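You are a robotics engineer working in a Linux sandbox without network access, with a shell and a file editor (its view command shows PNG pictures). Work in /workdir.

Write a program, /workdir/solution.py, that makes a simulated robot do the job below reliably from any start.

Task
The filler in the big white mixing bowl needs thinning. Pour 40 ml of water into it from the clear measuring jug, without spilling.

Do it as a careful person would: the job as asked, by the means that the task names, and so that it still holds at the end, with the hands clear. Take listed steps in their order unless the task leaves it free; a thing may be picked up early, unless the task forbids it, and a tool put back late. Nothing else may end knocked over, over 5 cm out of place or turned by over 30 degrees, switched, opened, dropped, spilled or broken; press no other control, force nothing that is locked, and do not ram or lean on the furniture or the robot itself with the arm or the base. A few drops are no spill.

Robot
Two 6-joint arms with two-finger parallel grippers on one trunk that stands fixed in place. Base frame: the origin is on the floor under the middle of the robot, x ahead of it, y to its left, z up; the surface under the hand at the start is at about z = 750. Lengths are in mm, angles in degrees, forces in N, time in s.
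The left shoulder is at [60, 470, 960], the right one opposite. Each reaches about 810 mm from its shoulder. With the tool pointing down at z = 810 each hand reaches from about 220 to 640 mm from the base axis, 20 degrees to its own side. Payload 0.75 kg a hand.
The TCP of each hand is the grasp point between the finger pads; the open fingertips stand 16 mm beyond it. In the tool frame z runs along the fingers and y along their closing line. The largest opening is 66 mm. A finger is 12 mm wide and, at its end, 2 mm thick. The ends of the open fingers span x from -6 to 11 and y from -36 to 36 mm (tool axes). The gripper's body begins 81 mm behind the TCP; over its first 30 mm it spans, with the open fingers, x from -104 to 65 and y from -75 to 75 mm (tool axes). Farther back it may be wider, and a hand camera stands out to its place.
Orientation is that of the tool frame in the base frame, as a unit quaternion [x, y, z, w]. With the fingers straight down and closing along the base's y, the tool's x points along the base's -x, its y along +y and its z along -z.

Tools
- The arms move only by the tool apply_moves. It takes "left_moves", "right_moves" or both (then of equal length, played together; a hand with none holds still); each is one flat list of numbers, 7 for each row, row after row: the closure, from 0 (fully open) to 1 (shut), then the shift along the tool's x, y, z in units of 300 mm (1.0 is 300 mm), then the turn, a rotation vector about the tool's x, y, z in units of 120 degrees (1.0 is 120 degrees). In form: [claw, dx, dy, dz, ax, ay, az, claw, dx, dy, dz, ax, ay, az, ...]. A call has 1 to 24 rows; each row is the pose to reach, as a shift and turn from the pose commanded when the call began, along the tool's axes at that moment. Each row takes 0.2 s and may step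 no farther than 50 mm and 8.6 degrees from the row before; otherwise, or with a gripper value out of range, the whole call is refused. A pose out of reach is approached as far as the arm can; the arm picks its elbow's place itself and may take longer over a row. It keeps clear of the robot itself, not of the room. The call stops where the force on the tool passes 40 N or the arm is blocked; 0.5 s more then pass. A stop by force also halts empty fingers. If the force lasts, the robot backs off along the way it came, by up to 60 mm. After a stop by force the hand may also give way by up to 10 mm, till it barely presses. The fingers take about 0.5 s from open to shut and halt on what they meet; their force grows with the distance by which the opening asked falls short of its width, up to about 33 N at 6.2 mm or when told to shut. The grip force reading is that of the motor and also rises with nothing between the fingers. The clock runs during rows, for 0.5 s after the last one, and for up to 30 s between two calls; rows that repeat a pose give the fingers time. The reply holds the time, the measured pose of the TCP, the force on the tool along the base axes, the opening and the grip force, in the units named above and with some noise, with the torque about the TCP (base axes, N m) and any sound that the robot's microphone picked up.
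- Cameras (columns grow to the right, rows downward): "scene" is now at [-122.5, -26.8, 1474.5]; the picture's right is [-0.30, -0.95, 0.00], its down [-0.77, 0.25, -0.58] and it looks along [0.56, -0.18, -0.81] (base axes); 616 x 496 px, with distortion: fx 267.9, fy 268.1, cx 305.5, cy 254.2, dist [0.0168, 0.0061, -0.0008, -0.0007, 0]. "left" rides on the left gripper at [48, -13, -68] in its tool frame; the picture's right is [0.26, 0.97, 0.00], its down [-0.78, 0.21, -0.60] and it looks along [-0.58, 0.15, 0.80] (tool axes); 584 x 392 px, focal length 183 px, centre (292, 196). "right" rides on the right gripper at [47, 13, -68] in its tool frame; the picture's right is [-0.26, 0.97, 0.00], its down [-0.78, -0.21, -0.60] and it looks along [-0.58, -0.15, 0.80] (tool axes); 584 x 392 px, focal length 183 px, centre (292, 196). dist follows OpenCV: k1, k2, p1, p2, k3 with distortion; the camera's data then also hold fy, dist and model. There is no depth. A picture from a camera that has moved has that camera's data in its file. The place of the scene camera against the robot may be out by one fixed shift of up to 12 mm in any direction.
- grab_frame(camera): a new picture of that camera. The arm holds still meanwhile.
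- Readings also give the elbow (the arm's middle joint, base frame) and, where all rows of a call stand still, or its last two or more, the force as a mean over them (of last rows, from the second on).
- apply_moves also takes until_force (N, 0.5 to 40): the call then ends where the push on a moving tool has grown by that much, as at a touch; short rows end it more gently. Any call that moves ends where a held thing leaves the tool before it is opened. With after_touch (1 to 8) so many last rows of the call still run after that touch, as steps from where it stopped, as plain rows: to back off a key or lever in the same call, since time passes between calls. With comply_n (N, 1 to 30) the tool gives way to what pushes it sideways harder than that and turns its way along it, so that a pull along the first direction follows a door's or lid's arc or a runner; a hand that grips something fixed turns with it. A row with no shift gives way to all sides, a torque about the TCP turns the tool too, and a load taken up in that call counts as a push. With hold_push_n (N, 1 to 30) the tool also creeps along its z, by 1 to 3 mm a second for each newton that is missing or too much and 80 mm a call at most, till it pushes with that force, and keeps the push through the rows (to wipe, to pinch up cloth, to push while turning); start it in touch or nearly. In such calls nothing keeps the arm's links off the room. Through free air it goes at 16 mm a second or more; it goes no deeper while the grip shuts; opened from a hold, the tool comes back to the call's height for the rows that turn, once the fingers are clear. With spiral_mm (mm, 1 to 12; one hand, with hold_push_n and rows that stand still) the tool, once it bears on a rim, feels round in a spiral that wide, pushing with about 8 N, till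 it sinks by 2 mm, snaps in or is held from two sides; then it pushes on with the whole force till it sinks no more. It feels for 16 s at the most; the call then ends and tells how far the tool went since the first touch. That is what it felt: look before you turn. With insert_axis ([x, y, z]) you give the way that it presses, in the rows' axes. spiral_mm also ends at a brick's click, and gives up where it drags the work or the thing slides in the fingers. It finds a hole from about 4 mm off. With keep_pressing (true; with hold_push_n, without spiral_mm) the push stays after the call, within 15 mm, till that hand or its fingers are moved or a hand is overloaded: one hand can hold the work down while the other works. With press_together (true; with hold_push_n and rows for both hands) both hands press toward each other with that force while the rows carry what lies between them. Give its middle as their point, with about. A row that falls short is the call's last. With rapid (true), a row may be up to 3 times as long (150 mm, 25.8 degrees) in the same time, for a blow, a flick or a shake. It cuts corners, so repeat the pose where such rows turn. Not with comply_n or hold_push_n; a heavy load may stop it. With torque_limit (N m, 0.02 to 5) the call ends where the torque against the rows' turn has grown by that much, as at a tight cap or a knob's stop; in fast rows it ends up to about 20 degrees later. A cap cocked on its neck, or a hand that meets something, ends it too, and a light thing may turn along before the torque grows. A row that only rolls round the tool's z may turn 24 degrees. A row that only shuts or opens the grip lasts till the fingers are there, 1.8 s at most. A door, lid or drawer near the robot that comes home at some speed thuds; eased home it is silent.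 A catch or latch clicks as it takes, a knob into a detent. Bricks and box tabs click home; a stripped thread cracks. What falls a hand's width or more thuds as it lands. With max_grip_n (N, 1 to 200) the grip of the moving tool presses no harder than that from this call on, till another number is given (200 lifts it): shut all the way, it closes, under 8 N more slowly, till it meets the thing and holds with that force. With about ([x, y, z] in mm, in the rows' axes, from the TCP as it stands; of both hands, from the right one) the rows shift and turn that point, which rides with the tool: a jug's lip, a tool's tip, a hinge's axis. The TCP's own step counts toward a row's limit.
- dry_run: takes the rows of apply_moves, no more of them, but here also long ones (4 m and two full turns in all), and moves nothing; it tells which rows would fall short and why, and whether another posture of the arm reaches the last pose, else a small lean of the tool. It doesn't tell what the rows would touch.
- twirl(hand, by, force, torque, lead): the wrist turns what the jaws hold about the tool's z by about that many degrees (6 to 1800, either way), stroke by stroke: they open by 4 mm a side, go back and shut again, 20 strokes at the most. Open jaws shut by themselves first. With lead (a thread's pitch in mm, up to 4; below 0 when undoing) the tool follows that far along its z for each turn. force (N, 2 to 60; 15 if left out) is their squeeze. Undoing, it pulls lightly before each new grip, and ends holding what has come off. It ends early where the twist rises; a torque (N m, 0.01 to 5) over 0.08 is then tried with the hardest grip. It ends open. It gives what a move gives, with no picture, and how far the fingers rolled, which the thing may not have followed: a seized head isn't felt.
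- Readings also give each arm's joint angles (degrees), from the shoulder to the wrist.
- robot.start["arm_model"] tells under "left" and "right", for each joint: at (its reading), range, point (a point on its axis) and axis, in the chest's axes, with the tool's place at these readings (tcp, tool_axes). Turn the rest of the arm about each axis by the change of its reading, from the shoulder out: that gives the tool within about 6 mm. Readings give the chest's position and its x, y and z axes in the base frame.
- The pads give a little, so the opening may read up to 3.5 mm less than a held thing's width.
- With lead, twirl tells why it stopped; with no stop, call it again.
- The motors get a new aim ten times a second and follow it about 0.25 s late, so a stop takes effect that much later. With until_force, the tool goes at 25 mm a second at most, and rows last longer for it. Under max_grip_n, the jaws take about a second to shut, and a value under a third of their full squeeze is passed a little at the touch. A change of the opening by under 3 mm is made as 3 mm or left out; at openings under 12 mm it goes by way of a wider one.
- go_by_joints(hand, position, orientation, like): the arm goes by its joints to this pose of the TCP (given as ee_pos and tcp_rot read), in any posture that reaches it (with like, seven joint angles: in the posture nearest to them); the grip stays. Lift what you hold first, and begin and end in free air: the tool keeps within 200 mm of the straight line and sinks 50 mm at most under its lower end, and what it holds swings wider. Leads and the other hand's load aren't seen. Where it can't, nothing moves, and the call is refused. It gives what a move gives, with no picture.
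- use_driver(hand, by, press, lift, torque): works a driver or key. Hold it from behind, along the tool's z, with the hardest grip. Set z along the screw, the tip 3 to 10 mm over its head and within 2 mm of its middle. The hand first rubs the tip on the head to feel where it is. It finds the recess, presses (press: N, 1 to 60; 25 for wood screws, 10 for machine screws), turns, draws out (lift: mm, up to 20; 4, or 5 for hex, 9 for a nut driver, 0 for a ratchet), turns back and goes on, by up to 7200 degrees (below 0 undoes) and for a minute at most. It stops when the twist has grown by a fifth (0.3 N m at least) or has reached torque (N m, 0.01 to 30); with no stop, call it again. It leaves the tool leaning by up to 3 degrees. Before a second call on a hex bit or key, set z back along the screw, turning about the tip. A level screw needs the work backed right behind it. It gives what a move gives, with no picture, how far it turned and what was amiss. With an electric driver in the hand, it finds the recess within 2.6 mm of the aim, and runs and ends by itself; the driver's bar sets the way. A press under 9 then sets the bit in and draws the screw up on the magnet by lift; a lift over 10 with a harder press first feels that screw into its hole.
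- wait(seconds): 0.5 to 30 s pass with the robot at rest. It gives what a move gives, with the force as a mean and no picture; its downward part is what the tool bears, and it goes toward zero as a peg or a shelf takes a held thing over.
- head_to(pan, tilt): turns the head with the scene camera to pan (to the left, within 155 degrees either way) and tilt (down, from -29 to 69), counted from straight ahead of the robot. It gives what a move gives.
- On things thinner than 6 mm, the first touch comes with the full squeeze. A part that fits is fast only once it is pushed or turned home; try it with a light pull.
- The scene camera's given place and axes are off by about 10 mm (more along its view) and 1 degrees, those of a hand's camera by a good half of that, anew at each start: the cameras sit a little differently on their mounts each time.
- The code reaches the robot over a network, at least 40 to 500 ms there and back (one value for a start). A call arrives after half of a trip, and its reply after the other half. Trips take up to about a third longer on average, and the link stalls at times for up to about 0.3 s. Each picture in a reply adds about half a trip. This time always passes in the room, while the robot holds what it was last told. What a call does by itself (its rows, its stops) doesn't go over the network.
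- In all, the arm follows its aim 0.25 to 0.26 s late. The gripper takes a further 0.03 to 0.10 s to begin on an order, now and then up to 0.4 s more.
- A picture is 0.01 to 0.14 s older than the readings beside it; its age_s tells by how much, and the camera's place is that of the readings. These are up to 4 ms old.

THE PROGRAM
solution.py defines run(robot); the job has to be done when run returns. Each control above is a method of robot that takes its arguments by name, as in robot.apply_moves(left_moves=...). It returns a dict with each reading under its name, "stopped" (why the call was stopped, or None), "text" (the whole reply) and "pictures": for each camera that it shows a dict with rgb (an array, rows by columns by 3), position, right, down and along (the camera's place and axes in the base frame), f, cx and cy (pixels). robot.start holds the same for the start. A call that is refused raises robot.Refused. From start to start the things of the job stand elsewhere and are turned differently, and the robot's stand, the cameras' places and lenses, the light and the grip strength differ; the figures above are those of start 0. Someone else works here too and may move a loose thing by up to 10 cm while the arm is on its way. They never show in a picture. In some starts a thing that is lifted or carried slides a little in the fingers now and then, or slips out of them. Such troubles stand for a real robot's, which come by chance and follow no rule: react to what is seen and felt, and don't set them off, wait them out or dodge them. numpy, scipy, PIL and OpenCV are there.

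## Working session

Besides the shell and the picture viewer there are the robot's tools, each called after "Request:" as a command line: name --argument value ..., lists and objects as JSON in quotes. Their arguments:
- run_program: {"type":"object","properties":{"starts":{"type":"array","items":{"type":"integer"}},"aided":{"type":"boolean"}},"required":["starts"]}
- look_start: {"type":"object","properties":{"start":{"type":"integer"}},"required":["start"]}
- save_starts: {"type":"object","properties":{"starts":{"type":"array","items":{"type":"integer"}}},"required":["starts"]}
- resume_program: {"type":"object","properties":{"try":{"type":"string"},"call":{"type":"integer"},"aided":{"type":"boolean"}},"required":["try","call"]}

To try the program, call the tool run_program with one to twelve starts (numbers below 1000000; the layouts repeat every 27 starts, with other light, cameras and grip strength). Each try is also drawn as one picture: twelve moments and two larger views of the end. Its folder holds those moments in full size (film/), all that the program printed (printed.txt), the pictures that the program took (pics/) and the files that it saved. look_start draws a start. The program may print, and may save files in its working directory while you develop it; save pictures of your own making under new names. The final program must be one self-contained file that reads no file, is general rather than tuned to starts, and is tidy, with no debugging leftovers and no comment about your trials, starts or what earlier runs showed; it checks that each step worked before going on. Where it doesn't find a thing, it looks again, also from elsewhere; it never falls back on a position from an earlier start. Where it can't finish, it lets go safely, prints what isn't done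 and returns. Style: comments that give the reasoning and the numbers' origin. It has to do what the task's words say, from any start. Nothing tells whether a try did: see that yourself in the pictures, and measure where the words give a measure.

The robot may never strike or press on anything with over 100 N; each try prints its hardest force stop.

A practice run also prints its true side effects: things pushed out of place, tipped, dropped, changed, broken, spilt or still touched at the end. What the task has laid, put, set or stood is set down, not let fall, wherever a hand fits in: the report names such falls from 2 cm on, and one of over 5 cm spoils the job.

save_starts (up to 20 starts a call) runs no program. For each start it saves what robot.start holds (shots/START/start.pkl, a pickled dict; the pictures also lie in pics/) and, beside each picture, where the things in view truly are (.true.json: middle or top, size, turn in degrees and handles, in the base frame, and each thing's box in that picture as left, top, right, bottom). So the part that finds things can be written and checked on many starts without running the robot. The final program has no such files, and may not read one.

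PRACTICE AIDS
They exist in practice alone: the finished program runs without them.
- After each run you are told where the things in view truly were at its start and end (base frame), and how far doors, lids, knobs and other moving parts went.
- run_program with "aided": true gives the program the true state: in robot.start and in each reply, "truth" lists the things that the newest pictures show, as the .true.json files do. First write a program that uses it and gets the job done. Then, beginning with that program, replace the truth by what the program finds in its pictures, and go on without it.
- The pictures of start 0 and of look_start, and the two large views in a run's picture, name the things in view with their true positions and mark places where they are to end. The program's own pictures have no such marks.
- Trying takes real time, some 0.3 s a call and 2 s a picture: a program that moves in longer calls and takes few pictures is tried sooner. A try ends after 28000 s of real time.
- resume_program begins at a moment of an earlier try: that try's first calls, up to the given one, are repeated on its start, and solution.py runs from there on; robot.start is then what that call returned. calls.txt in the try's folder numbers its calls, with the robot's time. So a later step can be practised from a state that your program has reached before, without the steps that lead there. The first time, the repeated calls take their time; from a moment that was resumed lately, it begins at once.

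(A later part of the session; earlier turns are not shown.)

View /workdir/dev/m.png

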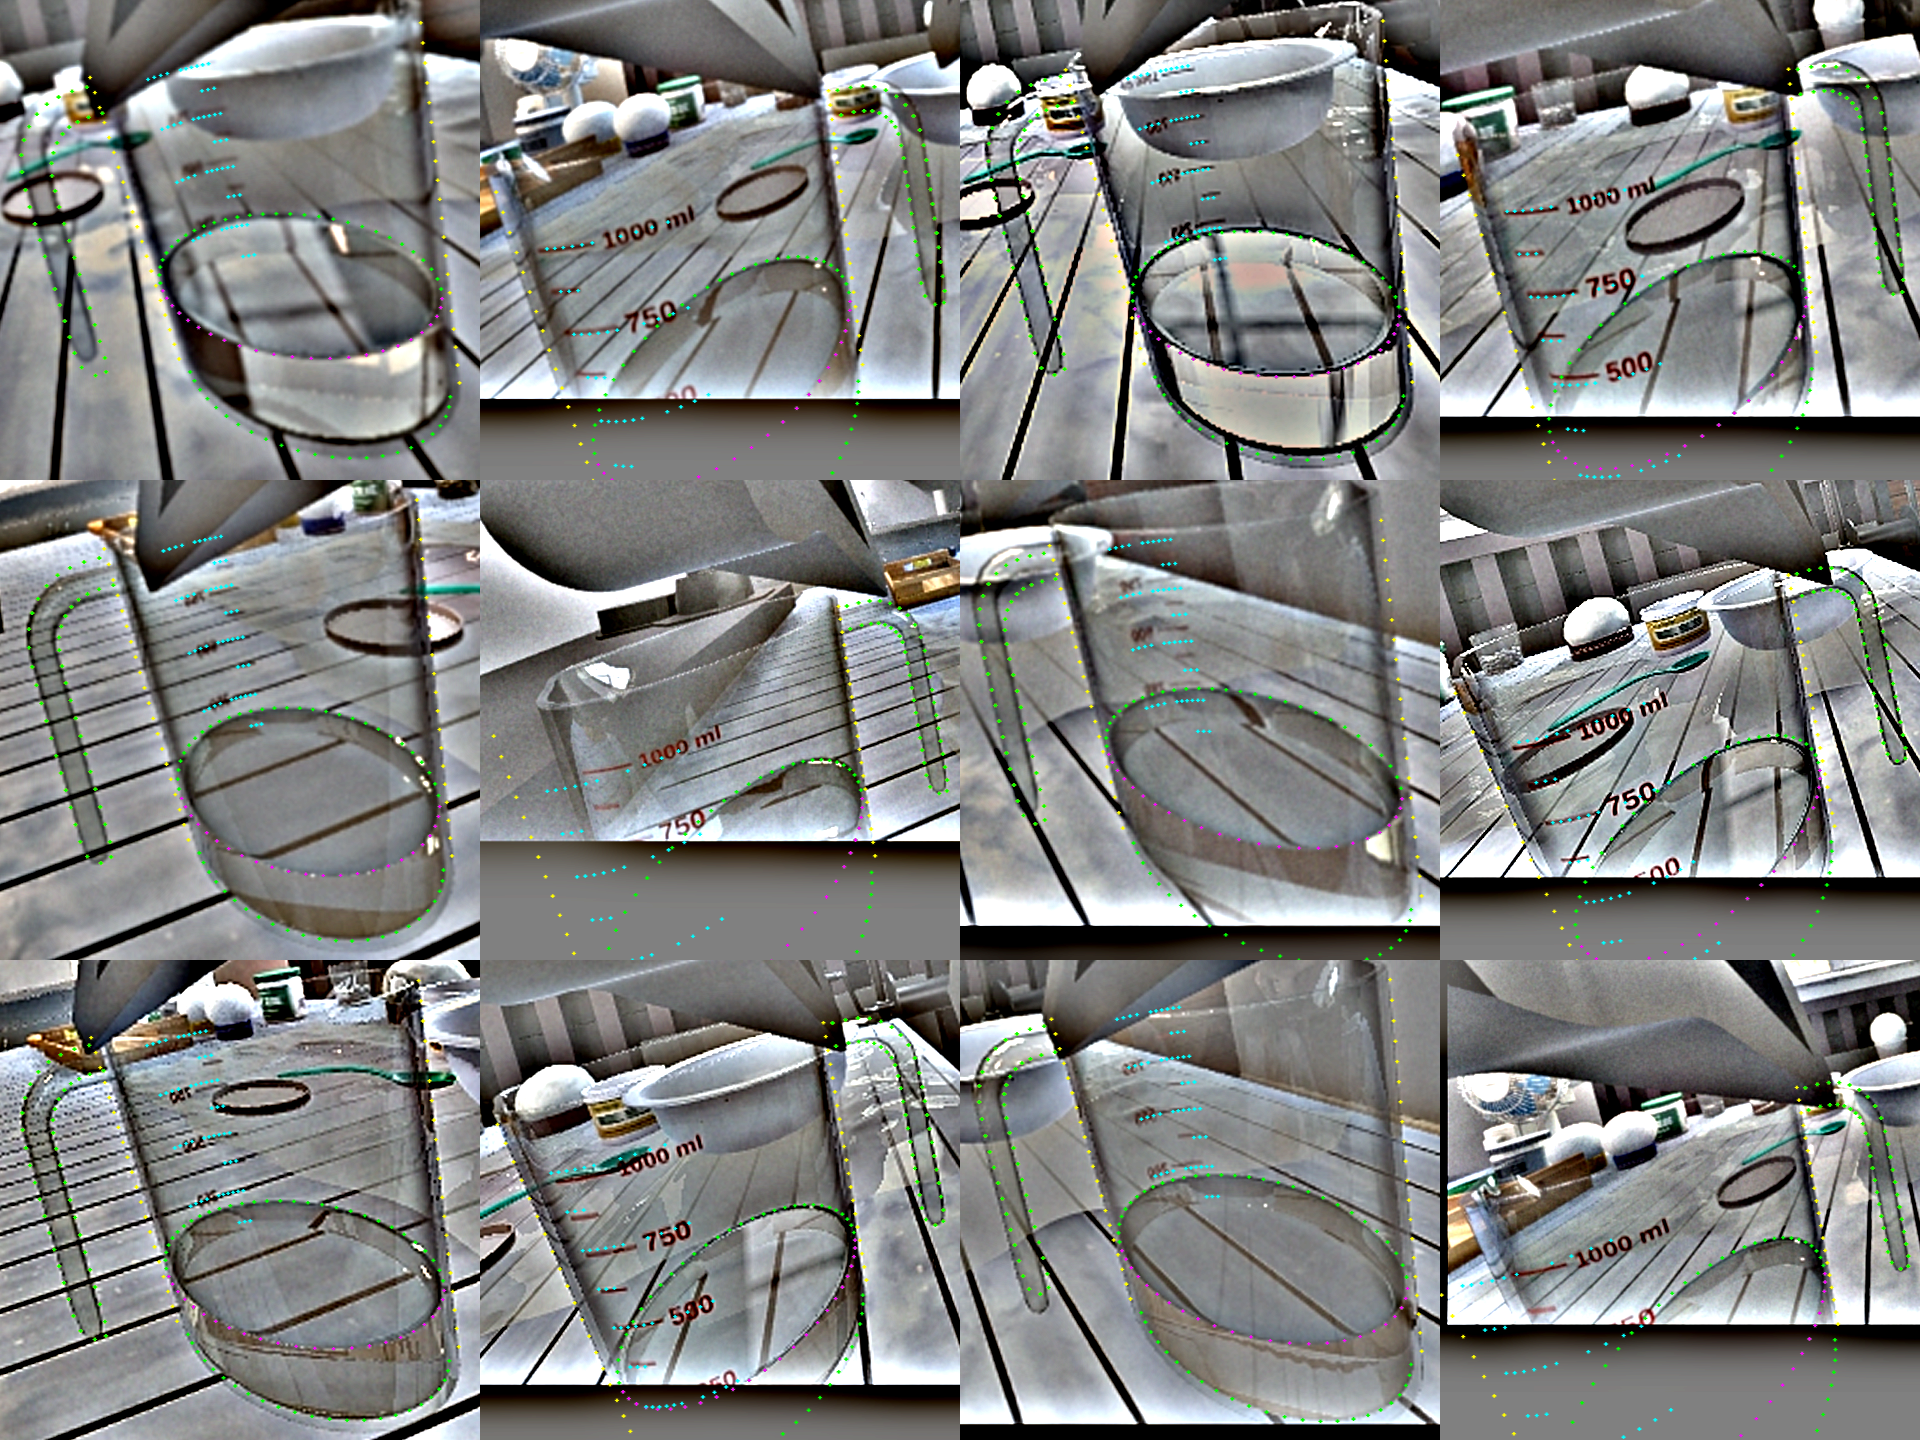

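```bash
cd /workdir; ls; ls dev runs; wc -l dev/*.py; cat dev/vis.py
```

```text
dev
pics
runs
shots
solution.py
start0
dev:
base.py
crop.py
dv.py
e1.py
e2.py
e3.py
e4.py
e5.py
e6.py
e7.py
e8.py
f1.py
f2.py
g1.py
g2.py
geo.py
grid0.png
grid1.png
grid2.png
h1.py
h2.py
h3.py
h4.py
h5.py
h6.py
held.pkl
m.png
m1.png
m2.png
m3.png
mont.py
mont2.py
mt.py
over.pkl
pre.pkl
shape.pkl
summ.py
t1.py
t2.py
t3.py
t4.py
t5.py
t6.py
t7.py
vis.py
z.png
z1.png
zoom.py

runs:
003_start0
004_start0
004_start12
005_start0
006_start1
006_start11
006_start14
006_start15
006_start18
006_start2
006_start21
006_start23
006_start25
006_start26
006_start4
006_start7
007_start0
008_start0
009_start0
010_start0
  101 dev/base.py
   11 dev/crop.py
   35 dev/dv.py
   25 dev/e1.py
   40 dev/e2.py
   27 dev/e3.py
   22 dev/e4.py
   30 dev/e5.py
   17 dev/e6.py
   34 dev/e7.py
   16 dev/e8.py
   16 dev/f1.py
   15 dev/f2.py
   17 dev/g1.py
   53 dev/g2.py
   54 dev/geo.py
    7 dev/h1.py
   24 dev/h2.py
    9 dev/h3.py
   13 dev/h4.py
   14 dev/h5.py
   41 dev/h6.py
   10 dev/mont.py
   11 dev/mont2.py
    7 dev/mt.py
   17 dev/summ.py
   18 dev/t1.py
   27 dev/t2.py
    8 dev/t3.py
    7 dev/t4.py
   16 dev/t5.py
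    8 dev/t6.py
    8 dev/t7.py
  332 dev/vis.py
   15 dev/zoom.py
 1105 total
import cv2
import numpy as np
from scipy.spatial.transform import Rotation

UP = np.array([0.0, 0.0, 1.0])
TABLE = 750.0


def unit(v):
    v = np.asarray(v, float)
    return v / np.linalg.norm(v, axis=-1, keepdims=True)


def level_dir(degrees):
    a = np.radians(degrees)
    return np.stack([np.cos(a), np.sin(a), 0 * a], -1)


def heading(v):
    return np.degrees(np.arctan2(v[1], v[0]))


def turn(vector):
    """Rotation matrix (or matrices) of a rotation vector in degrees."""
    return Rotation.from_rotvec(vector, degrees=True).as_matrix()


def turn_vector(matrix):
    return Rotation.from_matrix(matrix).as_rotvec(degrees=True)


def smooth(image, sigma):
    return cv2.GaussianBlur(image, (0, 0), sigma) if sigma else image


def sample(image, uv):
    return cv2.remap(image, uv.astype(np.float32), None, cv2.INTER_LINEAR, borderValue=0)


# name: (channel, slope per pixel that counts half, does the sign matter)
CUES = {"finger": ("plain", 0.03, True), "dark": ("table", 0.012, True), "line": ("light", 0.015, False),
        "blue": ("blue", 0.005, True), "tint": ("blue", 0.005, False), "red": ("red", 0.05, True)}


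class Picture:
    def __init__(self, data, gap=5):
        left, _, right = np.linalg.svd([data["right"], data["down"], data["along"]])
        self.axes = left @ right
        self.eye = np.array(data["position"], float)
        self.focal = np.array([data["f"], data.get("fy", data["f"])])
        self.centre = np.array([data["cx"], data["cy"]]) - 0.5
        self.dist = data.get("dist", [0, 0])[:2]
        self.rgb = data["rgb"]
        red, green, blue = cv2.split(np.log(smooth(data["rgb"].astype(np.float32), 0.7) + 10))
        light = (red + green + blue) / 3
        disc = cv2.getStructuringElement(cv2.MORPH_ELLIPSE, (gap, gap))
        table = cv2.morphologyEx(light, cv2.MORPH_CLOSE, disc)
        redness = red - green
        self.lit = cv2.erode((table > np.percentile(table, 92) - 0.75).astype(np.float32), np.ones((gap, gap)))
        self.channels = {"plain": np.exp(light - np.percentile(light, 92)), "light": light, "table": table, "blue": smooth(green - blue, 0.7),
                         "red": smooth(redness, 0.4) - cv2.morphologyEx(smooth(redness, 1.0), cv2.MORPH_OPEN, np.ones((7, 7)))}
        self.maps = {}

    def project(self, points):
        local = (points - self.eye) @ self.axes.T
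        xy = local[..., :2] / np.maximum(local[..., 2:], 5)
        if any(self.dist):
            r2 = np.minimum((xy ** 2).sum(-1, keepdims=True), 3)
            xy = xy * (1 + self.dist[0] * r2 + self.dist[1] * r2 ** 2)
        return xy * self.focal + self.centre

    def slope(self, cue):
        if cue not in self.maps:
            channel = self.channels[CUES[cue][0]]
            if cue == "red":
                self.maps[cue] = channel - smooth(channel, 3)
            else:
                slope = np.dstack([cv2.Scharr(channel, -1, 1, 0), cv2.Scharr(channel, -1, 0, 1)]) / 32
                self.maps[cue] = slope * self.lit[..., None] if cue == "dark" else slope
        return self.maps[cue]

    def harmonics(self, cue, blur):
        if (cue, blur) not in self.maps:
            _, half, signed = CUES[cue]
            if blur:
                maps = [(k, smooth(m, blur) * max(1, blur)) for k, m in self.harmonics(cue, 0)]
            elif cue == "red":
                red = self.channels["red"].clip(0) ** 2
                red = red / (cv2.dilate(red, np.ones((3, 3))) + half ** 2)
                maps = [(0, np.dstack([red - smooth(red, 8), 0 * red]))]
            else:
                slope = self.slope(cue)
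                size = np.hypot(slope[..., 0], slope[..., 1])
                angle = np.arctan2(slope[..., 1], slope[..., 0])
                strength = size ** 2 / (cv2.dilate(size, np.ones((3, 3))) ** 2 + half ** 2)
                maps = [(k, np.dstack([np.cos(k * angle), np.sin(k * angle)]) * (w * strength)[..., None])
                        for k, w in zip((1, 3, 5) if signed else (2, 4, 6), (0.45, 0.35, 0.2))]
            self.maps[cue, blur] = maps
        return self.maps[cue, blur]


class Outline:
    """Short strokes: where they are, how they run, and what should be seen there."""

    def __init__(self):
        self.points, self.runs = np.zeros((0, 3)), np.zeros((0, 3))
        self.cues, self.parts, self.weights = np.zeros(0, "U8"), np.zeros(0, "U8"), np.zeros(0)

    def add(self, part, line, cue, weight=1.0):
        line = np.asarray(line, float)
        n = len(line) - 1
        self.points = np.vstack([self.points, (line[1:] + line[:-1]) / 2])
        self.runs = np.vstack([self.runs, np.diff(line, axis=0)])
        self.cues = np.append(self.cues, [cue] * n)
        self.parts = np.append(self.parts, [part] * n)
        self.weights = np.append(self.weights, np.full(n, weight))


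def normals(picture, model, state, outline):
    """Picture places of the strokes, and their unit normals toward the brighter (bluer) side."""
    uv = picture.project(model.place(state[None], outline, outline.points))[0]
    ahead = picture.project(model.place(state[None], outline, outline.points + 0.1 * outline.runs))[0]
    run = unit(ahead - uv + 1e-9)
    return uv, np.column_stack([-run[:, 1], run[:, 0]])


def support(picture, model, states, outline, blur, normal):
    """How well each stroke is borne out (-1 to 1), for each state."""
    uv = picture.project(model.place(states, outline, outline.points))
    angle = np.arctan2(normal[..., 1], normal[..., 0])
    result = np.zeros(uv.shape[:2])
    for cue in set(outline.cues):
        own = outline.cues == cue
        for k, image in picture.harmonics(cue, blur):
            value = sample(image, uv[:, own])
            result[:, own] += value[..., 0] * np.cos(k * angle[..., own]) + value[..., 1] * np.sin(k * angle[..., own])
    return result


def score(picture, model, state, blur=0.7):
    outline = model.outline(picture, state)
    found = support(picture, model, state[None], outline, blur, normals(picture, model, state, outline)[1])[0]
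    return float(found @ outline.weights), {str(part): round(float(found[outline.parts == part].mean()),2) for part in sorted(set(outline.parts))}


def search(picture, model, state, spread, rng, blurs=(4, 4, 4, 3, 3, 2, 2, 2, 1.3, 1.3, 1.3, 0.7, 0.7, 0.7), count=500):
    """Cross-entropy search: draw states, keep the best, draw again around those, on ever sharper maps."""
    weight = np.linalg.inv(model.prior)
    for blur in blurs:
        outline = model.outline(picture, state)
        states = rng.multivariate_normal(state, spread, count, method="cholesky")
        away = states - model.expected
        scores = support(picture, model, states, outline, blur, normals(picture, model, state, outline)[1]) @ outline.weights
        scores -= 0.5 * ((away @ weight) * away).sum(1)
        best = states[np.argsort(-scores)[:count // 12]]
        spread = 0.3 * spread + 0.7 * (best - state).T @ (best - state) / len(best)
        state = best.mean(0)
    return state


def edge_offsets(picture, outline, uv, normal, reach):
    """Distance along each stroke's normal to the nearest fitting edge, and how clear that edge is (0 to 1)."""
    steps = np.arange(-3 * reach, 3 * reach + 0.1, 0.2)
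    run = np.column_stack([normal[:, 1], -normal[:, 0]])
    offset, clear = np.zeros(len(uv)), np.zeros(len(uv))
    for cue in set(outline.cues):
        own = outline.cues == cue
        _, half, signed = CUES[cue]
        places = uv[own, None] + steps[:, None] * normal[own, None]
        value = np.mean([sample(picture.slope(cue), places + s * run[own, None]) for s in (-1.5, 0, 1.5)], 0)
        if cue != "red":
            across = (value * normal[own, None]).sum(-1)
            value = (across if signed else np.abs(across)) * across ** 2 / ((value ** 2).sum(-1) + 1e-12)
        strength = value.clip(0) / (np.abs(value) + half)
        peak = (value[:, 1:-1] > value[:, :-2]) & (value[:, 1:-1] >= value[:, 2:])
        merit = peak * strength[:, 1:-1] * np.exp(-0.5 * (steps[1:-1] / reach) ** 2)
        row, best = np.arange(own.sum()), merit.argmax(1) + 1
        before, at, after = (value[row, best + k] for k in (-1, 0, 1))
        offset[own] = steps[best] + 0.1 * (after - before) / np.maximum(2 * at - before - after, 1e-9)
        clear[own] = (merit.max(1) > 0) * strength[row, best] ** 2
    return offset * (clear > 0), clear


def refine(picture, model, state, reaches=(2, 1.5, 1.2, 1, 1, 1)):
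    """Robust least squares on the strokes' distances to the edges; gives the state and its covariance."""
    weight = np.linalg.inv(model.prior)
    nudge = 0.01 * np.sqrt(np.diag(model.prior))
    for reach in reaches:
        outline = model.outline(picture, state)
        uv, normal = normals(picture, model, state, outline)
        offset, clear = edge_offsets(picture, outline, uv, normal, reach)
        moved = picture.project(model.place(state + np.diag(nudge), outline, outline.points))
        jacobian = ((moved - uv) * normal).sum(-1).T / nudge
        change = np.zeros(len(state))
        for _ in range(4):
            miss = offset - jacobian @ change
            trust = outline.weights * clear / (1 + (miss / (0.5 * reach)) ** 2) ** 2 / 0.6 ** 2
            information = jacobian.T @ (trust[:, None] * jacobian) + weight
            change = np.linalg.solve(information, jacobian.T @ (trust * offset) - weight @ (state - model.expected))
        state = state + change
    return state, np.linalg.inv(information)


# Outline of one open fingertip as the hand camera sees it, in the tool frame; the other is its mirror image.
FINGERTIP = np.array([(13.3, 44.6, -8), (9, 33, 15.6), (-1.5, 33, 15.6), (-8.5, 34.6, -8)])


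class Fingers:
    """State: how far the camera truly sits from its stated place (3, camera axes) and how it is turned (3)."""

    def __init__(self, picture, tcp, tool, opening=66.0):
        self.picture, self.tcp, self.tool, self.opening = picture, tcp, tool, opening
        self.expected = np.zeros(6)
        self.prior = np.diag([4, 4, 9, 0.5, 0.5, 0.5]) ** 2

    def outline(self, picture, state):
        outline = Outline()
        for corners in (FINGERTIP.copy(), FINGERTIP[::-1] * [1, -1, 1]):
            corners[:, 1] -= np.sign(corners[:, 1]) * (66 - self.opening) / 2
            for start, end, pieces in zip(corners, corners[1:], (12, 4, 12)):
                outline.add("finger", np.linspace(start, end, pieces + 1) @ self.tool.T + self.tcp, "finger")
        return outline

    def place(self, states, outline, points):
        eye, axes = self.picture.eye, self.picture.axes
        local = (points - eye) @ axes.T - states[:, None, :3]
        return local @ turn(states[:, 3:]) @ axes + eye


SH = dict(r0=49.0, r1=59.7, wall=2.0, floor=3.0, rb=46.5, rc=48., zc=0.3, sp=11.9, spw=25., a0=66.3, a1=83.9, b1=75.8,
          z1=18.8, z2=34.7, z3=50.5, z4=65.6, z5=80.0, z6=94.0, z7=107.6, z8=120.9, ha=5., hb=10., hp=2.5,
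          hx0=-60., hz0=131., hx1=-72., hz1=131., hx2=-81., hz2=128.5, hx3=-88., hz3=122., hx4=-92., hz4=113., hx5=-92.5, hz5=100., hx6=-88.5, hz6=32., tail=27.)
HEIGHT = 145.0
PIVOT = np.array([0, 0, 60.0])


def radius(z):
    return SH["r0"] + (SH["r1"] - SH["r0"]) * z / HEIGHT


def on_wall(angle, z, inset=0.0):
    angle, z = np.broadcast_arrays(angle, z)
    return level_dir(angle) * (radius(z) - inset)[:, None] + z[:, None] * UP


def spout(angle):
    w = np.clip(1 - np.abs((angle + 180) % 360 - 180) / SH["spw"], 0, 1)
    return SH["sp"] * w * w * (3 - 2 * w)


def resample(corners, pieces):
    corners = np.asarray(corners, float)
    return np.vstack([np.linspace(a, b, n, endpoint=False) for a, b, n in zip(corners, corners[1:], pieces)] + [corners[-1:]])


class Jug:
    """State: place of PIVOT (3), turn from the expected axes (3), water level on the axis, its slope in degrees (2)."""

    def __init__(self, picture, base, axes, level, spread, looks, camera_turn=0.0):
        self.axes, self.looks = axes, looks
        self.expected = np.r_[base + axes @ PIVOT, 0, 0, 0, level, 0, 0]
        lever = np.zeros((9, 3))
        lever[:3] = np.cross(np.eye(3), self.expected[:3] - picture.eye).T * np.radians(1)
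        lever[3:6] = np.eye(3)
        self.prior = np.diag(spread) ** 2 + camera_turn ** 2 * lever @ lever.T

    def pose(self, state):
        axes = turn(state[3:6]) @ self.axes
        return state[:3] - axes @ PIVOT, axes

    def place(self, states, outline, points):
        afloat = np.char.startswith(outline.parts, "water")
        local = np.repeat((points - PIVOT)[None], len(states), 0)
        local[:, afloat, 2] += states[:, 6:7] + np.tan(np.radians(states[:, 7:9])) @ points[afloat, :2].T
        return local @ (turn(states[:, 3:6]) @ self.axes).transpose(0, 2, 1) + states[:, None, :3]

    def outline(self, picture, state):
        base, axes = self.pose(state)
        eye = (picture.eye - base) @ axes
        facing = heading(eye)
        half = np.degrees(np.arccos(np.clip(radius(eye[2]) / np.hypot(*eye[:2]), -0.9, 0.95)))
        near = facing + np.linspace(-half, half, 25)
        far = facing + np.linspace(half, 360 - half, 31)
        whole = np.r_[near, far[1:]]
        z = np.linspace(4, 140, 21)
        surface = state[6] + radius(state[6]) * level_dir(whole)[:, :2] @ np.tan(np.radians(state[7:9]))
        water = on_wall(whole, surface, SH["wall"]) * [1, 1, 0]
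        rim = on_wall(whole, HEIGHT, -spout(whole))
        lines = {"side": [on_wall(facing + half, z), on_wall(facing - half, z[::-1])],
                 "water1": [water[:25]], "water2": [water[24:]],
                 "floor": [level_dir(near) * SH["rb"] + SH["floor"] * UP],
                 "base": [level_dir(near) * SH["rc"] + SH["zc"] * UP],
                 "rim1": [rim[:25][::-1]], "rim2": [rim[24:]]}
        beak = np.linspace(-24, 24, 9)
        lines["spout"] = [on_wall(beak, HEIGHT, -spout(beak))]
        path = resample([(SH[f"hx{i}"], 0, SH[f"hz{i}"]) for i in range(7)], (2, 2, 2, 2, 2, 10))
        run = unit(np.gradient(path, axis=0))
        out = np.cross(run, [0, 1, 0])
        side = unit(np.cross(run, eye - path))
        u, v, p = SH["ha"] * (side * out).sum(1), SH["hb"] * side[:, 1], SH["hp"]
        q = p / (p - 1)
        size = (np.abs(u) ** q + np.abs(v) ** q) ** (1 / q)
        bulge = (SH["ha"] * np.sign(u) * np.abs(u / size) ** (q - 1))[:, None] * out
        bulge[:, 1] += SH["hb"] * np.sign(v) * np.abs(v / size) ** (q - 1)
        tip = path[-1] + run[-1] * (SH["hz6"] - SH["tail"])
        lines["handle"] = [path + bulge, (path - bulge)[::-1],
                           [path[-1] + bulge[-1], tip + 0.6 * bulge[-1], tip - 0.6 * bulge[-1], path[-1] - bulge[-1]]]
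        marks = [SH[f"z{i}"] for i in range(1, 9)]
        lines["ticks"] = [on_wall(np.linspace(SH["a0"], SH["a1" if i % 2 else "b1"], 7 if i % 2 else 4), z) for i, z in enumerate(marks)]
        lines["figures"] = [on_wall(np.linspace(88, 104, 5), z) for z in marks[1::2]]
        outline = Outline()
        for part, cue, weight in self.looks:
            for line in lines[part]:
                outline.add(part, line, cue, weight)
        return outline


ABOVE = [("side", "dark", 1), ("water1", "dark", 0.7), ("water2", "dark", 1), ("base", "dark", 1), ("rim1", "dark", 0.5), ("rim2", "dark", 0.5)]
FACING = [("handle", "dark", 1), ("spout", "line", 1), ("ticks", "red", 0.5), ("figures", "red", 1)]


def calibrated(data, mount):
    picture = Picture(data)
    picture.eye = picture.eye + mount[:3] @ picture.axes
    picture.axes = turn(mount[3:]).T @ picture.axes
    return picture


BESIDE = [("side", "dark", 1), ("water1", "line", 0.5), ("water2", "line", 0.5), ("water1", "blue", 0.5), ("floor", "line", 0.5),
          ("handle", "dark", 1.5), ("handle", "line", 1), ("ticks", "red", 0.5), ("figures", "red", 0.5)]
HELD = [("side", "dark", 0.5), ("water1", "blue", 1), ("water2", "blue", 0.7), ("water2", "line", 0.3), ("floor", "line", 0.5), ("floor", "tint", 0.5),
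        ("ticks", "red", 1)]
```

```bash
cd /workdir; cat dev/base.py; echo ------; cat dev/dv.py; echo ------; cat dev/h6.py
```

```text
import numpy as np, cv2, pickle, time
from scipy.spatial.transform import Rotation as Rot
np.set_printoptions(precision=2, suppress=True, linewidth=160)
def unit(v):
    v=np.asarray(v,float); return v/np.linalg.norm(v)
def rot(axis,deg): return Rot.from_rotvec(unit(axis)*np.radians(deg)).as_matrix()
UP=np.array([0,0,1.])
def hd(deg): return np.array([np.cos(np.radians(deg)),np.sin(np.radians(deg)),0.])
def frame(z,x):
    z=unit(z); x=unit(np.asarray(x,float)-z*np.dot(x,z)); return np.column_stack([x,np.cross(z,x),z])
class Stop(Exception): pass
class Arm:
    def __init__(s,robot,side):
        s.robot=robot; s.side=side; s.read(robot.start); s.p,s.R=s.mp.copy(),s.mR.copy(); s.claw=0.
    def read(s,r):
        s.r=r; s.mp=np.array(r[s.side+'_ee_pos'],float); s.mR=Rot.from_quat(r[s.side+'_tcp_rot']).as_matrix(); s.q=np.array(r[s.side+'_joint angles'])
    def rows(s,poses,**kw):
        out=[]
        for p,R,c in poses:
            out+= [c]+list(s.R.T@(p-s.p)/300)+list(np.degrees(Rot.from_matrix(s.R.T@R).as_rotvec())/120)
        r=s.robot.apply_moves(**{s.side+'_moves':[float(v) for v in out]},**kw)
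        s.read(r); s.p,s.R,s.claw=poses[-1]
        if getattr(s,'verbose',0): print(len(poses),s.mp,'F',np.array(r[s.side+'_wrist_force']),'q',s.q[[0,1,3,4,5,6]],'e',s.mp-s.p)
        if r['stopped']:
            print('STOP',r['stopped'][:60]); s.p,s.R=s.mp.copy(),s.mR.copy(); raise Stop()
        return r
    def move(s,p=None,R=None,claw=None,step=30,turn=6,hold=0,**kw):
        p=s.p if p is None else np.array(p,float); R=s.R if R is None else R; claw=s.claw if claw is None else claw
        rv=Rot.from_matrix(s.R.T@R).as_rotvec()
        n=int(max(1,np.ceil(np.linalg.norm(p-s.p)/step),np.ceil(np.degrees(np.linalg.norm(rv))/turn)))
        poses=[(s.p+(p-s.p)*k/n,s.R@Rot.from_rotvec(rv*k/n).as_matrix(),claw) for k in range(1,n+1)]
        poses+=[poses[-1]]*hold
        for i in range(0,len(poses),24): r=s.rows(poses[i:i+24],**kw)
        return r
    def err(s):
        return s.mp-s.p, np.degrees(Rot.from_matrix(s.mR@s.R.T).as_rotvec())
def ik(side,p,R):
    """both wrist solutions (j1,j2,j4,j5,j6,j7), or [] if out of reach"""
    sg=1 if side=='right' else -1
    w=p-199.8*R[:,2]-np.array([60,-470*sg,960.])
    h=np.degrees(np.arctan2(w[1],w[0])); r=np.hypot(w[0],w[1]); D=np.hypot(r,w[2]); a,b=305.9,300.
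    c=(D*D-a*a-b*b)/(2*a*b)
    if c>=1: return []
    e=np.arccos(c); up=np.arctan2(r,w[2])-np.arctan2(b*np.sin(e),a+b*np.cos(e))
    j2=np.degrees(up)-11.31; j4=np.degrees(e)+11.31
    F=rot(UP,h)@rot([0,1,0],j2+j4)      # forearm frame, z along forearm
    M=F.T@R
    out=[]
    j5,j6,j7=Rot.from_matrix(M).as_euler('ZYZ',degrees=True)
    wrap=lambda x:(x+180)%360-180
    for q in ((j5,j6,j7),(wrap(j5+180),-j6,wrap(j7+180))):
        out.append(np.array([h*sg,j2,j4,q[0]*sg,q[1],q[2]*sg]))
    return out
LIM=np.array([[-175,175],[-104,70],[2,178],[-175,175],[-105,126],[-175,175.]])
def jugR(spout_heading,tilt=0): return rot(UP,spout_heading)@rot([0,1,0],tilt)
def heading(v): return np.degrees(np.arctan2(v[1],v[0]))
CAM={'left':np.array([48,-13,-68.]),'right':np.array([47,13,-68.])}
def look_pose(side,eye,target,off=14,xdir=-UP):
    """tool pose with the camera at eye, target 'off' degrees from tool z toward -x"""
    F=frame(np.asarray(target,float)-eye,xdir); R=F@rot([0,1,0],off)
    return np.asarray(eye,float)-R@CAM[side],R
class Log:
    def __init__(s,robot): s.robot=robot; s.items=[]
    def snap(s,cam,tag,arm=None):
        r=s.robot.grab_frame(camera=cam)
        info={'truth':r.get('truth')}
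        if arm is not None: info.update({k:v for k,v in arm.r.items() if k not in('pictures','truth')}); info['cmd']=(arm.p,arm.R)
        s.items.append((tag,dict(r['pictures'][cam]),info)); pickle.dump(s.items,open('log.pkl','wb'))
        j=[t for t in r.get('truth') or [] if 'jug' in t['name']]
        return j[0] if j else None
def servo(A,p,R,step=15,turn=3,n=2):
    """go to the pose by the readings; keeps the command offset"""
    off=getattr(A,'off',np.zeros(3)); Ro=getattr(A,'Ro',np.eye(3))
    A.move(p+off,Ro@R,step=step,turn=turn,hold=2)
    for i in range(n):
        e=p-A.mp; w=Rot.from_matrix(R@A.mR.T).as_rotvec()
        if np.linalg.norm(e)<5 and np.degrees(np.linalg.norm(w))<1: break
        off=off+0.8*e; Ro=Rot.from_rotvec(0.8*w).as_matrix()@Ro
        A.move(p+off,Ro@R,step=5,turn=1,hold=2)
    A.off,A.Ro=off,Ro
class Soft:
    """wrist-centre servo"""
    def __init__(s,A): s.A=A; s.sync()
    def wr(s,p,R): return p-199.8*R[:,2]
    def sync(s):
        A=s.A; s.dW=s.wr(A.p,A.R)-s.wr(A.mp,A.mR); s.Ro=A.R@A.mR.T
    def cmd(s,W,R,step,turn,hold=0):
        A=s.A; W0=s.wr(A.p,A.R); R0=A.R; rv=Rot.from_matrix(R0.T@R).as_rotvec()
        n=int(max(1,np.ceil(np.linalg.norm(W-W0)/step),np.ceil(np.degrees(np.linalg.norm(rv))/turn)))
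        poses=[]
        for k in range(1,n+1):
            Rk=R0@Rot.from_rotvec(rv*k/n).as_matrix(); poses.append((W0+(W-W0)*k/n+199.8*Rk[:,2],Rk,A.claw))
        poses+=[poses[-1]]*hold
        for i in range(0,len(poses),24): A.rows(poses[i:i+24])
    def go(s,p,R,step=15,turn=3,n=1,tol=5):
        A=s.A; W=s.wr(p,R); s.cmd(W+s.dW,s.Ro@R,step,turn,1)
        for i in range(n):
            e=W-s.wr(A.mp,A.mR); w=Rot.from_matrix(R@A.mR.T).as_rotvec()
            if np.linalg.norm(e)<tol and np.degrees(np.linalg.norm(w))<1: break
            s.dW=s.dW+0.8*e; s.Ro=Rot.from_rotvec(0.8*w).as_matrix()@s.Ro
            s.cmd(W+s.dW,s.Ro@R,5,1,1)
------
import pickle,sys,time,json,glob
exec(open('dev/vis.py').read())
np.set_printoptions(precision=2, suppress=True, linewidth=170)
from scipy.optimize import least_squares
def load(run): return {t:(p,r) for t,p,r in pickle.load(open(f'runs/{run}/log.pkl','rb'))}
S6=[f'006_start{s}' for s in (1,2,4,7,11,14,15,18,21,23,25,26)]
def tool(i,side='right'): return np.array(i[side+'_ee_pos'],float),Rotation.from_quat(i[side+'_tcp_rot']).as_matrix()
def show(ims,name='dev/m.png',n=3):
    ims=list(ims)
    while len(ims)%n: ims.append(np.zeros_like(ims[0]))
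    cv2.imwrite(name,np.vstack([np.hstack(ims[i:i+n]) for i in range(0,len(ims),n)]))
COL={'finger':(0,255,255),'dark':(0,255,255),'line':(0,255,0),'blue':(255,0,255),'tint':(0,128,255),'red':(255,255,0)}
def draw(pic,model,state,size=480,box=None,flip=True,enh=False,text='',dots=True):
    o=model.outline(pic,state); uv,n=normals(pic,model,state,o); H,W=pic.rgb.shape[:2]
    if box is None:
        a=uv[(uv[:,0]>0)&(uv[:,0]<W)&(uv[:,1]>0)&(uv[:,1]<H)]
        if len(a)<2: a=np.array([[0,0],[W,H]])
        c=(a.min(0)+a.max(0))/2; h=(a.max(0)-a.min(0)).max()/2+8
    else: c=np.array(box[:2]); h=box[2]
    s=size/(2*h)*(-1 if flip else 1); M=np.array([[s,0,size/2-s*c[0]],[0,s,size/2-s*c[1]]])
    im=cv2.warpAffine(cv2.cvtColor(pic.rgb,cv2.COLOR_RGB2BGR),M,(size,size),flags=cv2.INTER_CUBIC)
    if enh: im=np.clip(128+2.5*(im.astype(np.float32)-cv2.GaussianBlur(im,(0,0),25)),0,255).astype(np.uint8)
    for q,cue in zip(uv@M[:,:2].T+M[:,2],o.cues):
        if dots and np.abs(q).max()<5000: cv2.circle(im,(int(q[0]*16),int(q[1]*16)),20,COL[cue],-1,cv2.LINE_AA,4)
    cv2.putText(im,text,(4,16),0,0.55,(0,0,255),2)
    return im
def truth(i,name='jug'):
    j=[t for t in i['truth'] or [] if name in t['name']]
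    return j[0] if j else None
def jaxes(spout,tilt=0): return turn(UP*spout)@turn([0,tilt,0])
def jtruth(i):
    j=truth(i); R=jaxes(j['yaw']+180); return np.array(j['centre'])-R@[-11.5,0,72.5],R
def mount(p,i,rng):
    pic=Picture(p); m=Fingers(pic,*tool(i),i['right_gripper_width'])
    return refine(pic,m,search(pic,m,m.expected,m.prior,rng,blurs=(8,8,6,6,4,4,3,3,2,2,1.3,1.3)),(3,2,1,1))[0]
------
exec(open('dev/dv.py').read())
items=[]
ALLH=[("side","line",.5),("side","dark",.5),("water1","blue",1),("water2","blue",.7),("floor","line",.5),("floor","tint",.5),("ticks","red",1.5),("rim1","line",.5),("rim2","line",.3),("base","dark",.5)]
ALLP=[("side","dark",1),("water1","line",.3),("water1","blue",.5),("water2","line",.5),("floor","line",.5),("base","dark",.5),("handle","dark",1.5),("ticks","red",1.5),("rim1","line",.3),("rim2","line",.3)]
ALLO=ABOVE+[("handle","dark",1),("ticks","red",1)]
for (run,tag),(mt,pose,lev,sl) in pickle.load(open('dev/held.pkl','rb')).items():
    pic=calibrated(load(run)[tag][0],mt); m=Jug(pic,*pose,lev,[5,5,5,3,3,3,5,3,3],ALLH); s=m.expected.copy(); s[7:]=sl; items.append([run,tag,pic,m,s])
for (run,tag),(mt,pose,lev) in pickle.load(open('dev/pre.pkl','rb')).items():
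    if tag=='p35' and run[9:] not in ('4','11','21','1'): continue
    pic=calibrated(load(run)[tag][0],mt); m=Jug(pic,*pose,lev,[5,5,5,3,3,3,5,.01,.01],ALLP); items.append([run,tag,pic,m,m.expected.copy()])
for run,(mt,pose,lev) in pickle.load(open('dev/over.pkl','rb')).items():
    pic=calibrated(load(run)['over'][0],mt); m=Jug(pic,*pose,lev,[5,5,5,3,3,3,5,.01,.01],ALLO); items.append([run,'over',pic,m,m.expected.copy()])
free={k:2. for k in 'r0 wall floor rb rc sp spw ha hb tail'.split()+[f'z{i}' for i in range(1,9)]}
free.update(r1=.2,zc=.3,hp=.5,hz0=2,hz1=2,hx2=1,hz2=1,hx3=1,hz3=1,hx4=2,hx5=2,hx6=2)
ks=list(free); S0=np.array([SH[k] for k in ks]); sg=np.array([free[k] for k in ks])
rng=np.random.default_rng(0)
for it,reach in enumerate((2,2,2,1.5,1.5,1.5,1,1,1,1)):
    H=np.diag(1/sg**2); b=-(np.array([SH[k] for k in ks])-S0)/sg**2; tot=0
    for item in items:
        run,tag,pic,m,s=item
        if it in (0,3,6):
            c=[refine(pic,m,s,(reach,reach))[0]]+[refine(pic,m,search(pic,m,s,m.prior*.3,rng,blurs=(3,3,2,2,2,1.3,1.3,1.3,.7,.7,.7),count=300),(reach,reach))[0] for _ in range(2)]
            s=max(c,key=lambda s:score(pic,m,s)[0])
        s=item[4]=refine(pic,m,s,(reach,reach))[0]; tot+=score(pic,m,s)[0]
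        o=m.outline(pic,s); uv,n=normals(pic,m,s,o); off,cl=edge_offsets(pic,o,uv,n,reach)
        nud=.01*np.sqrt(np.diag(m.prior)); Js=((pic.project(m.place(s+np.diag(nud),o,o.points))-uv)*n).sum(-1).T/nud
        Jk=[]
        for k in ks:
            SH[k]+=.05; o2=m.outline(pic,s); Jk.append(((pic.project(m.place(s[None],o2,o2.points))[0]-uv)*n).sum(1)/.05); SH[k]-=.05
        Jk=np.array(Jk).T; w=o.weights*cl/(1+(off/(.5*reach))**2)**2/.36
        A=Js.T@(w[:,None]*Js)+np.linalg.inv(m.prior); B=Js.T@(w[:,None]*Jk); Ai=np.linalg.inv(A)
        H+=Jk.T@(w[:,None]*Jk)-B.T@Ai@B; b+=Jk.T@(w*off)-B.T@Ai@(Js.T@(w*off)-np.linalg.inv(m.prior)@(s-m.expected))
    d=np.linalg.solve(H,b)*1.5
    for k,v in zip(ks,d): SH[k]+=v
    print(reach,round(tot),np.abs(d).max().round(2),flush=True)
print({k:round(float(v),2) for k,v in SH.items()}); print(dict(zip(ks,np.sqrt(np.diag(np.linalg.inv(H))).round(2).tolist())))
pickle.dump((SH,[(r,t,m.pose(s),s) for r,t,p,m,s in items]),open('dev/bundle.pkl','wb'))
lv={}
for r,t,p,m,s in items: lv.setdefault(r[4:],[]).append(f'{t}:{s[6]:.1f}')
for k,v in lv.items(): print(k,' '.join(v))
show([draw(p,m,s,enh=True,text=r[9:]+t) for r,t,p,m,s in items if t=='p110'],n=4)
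```

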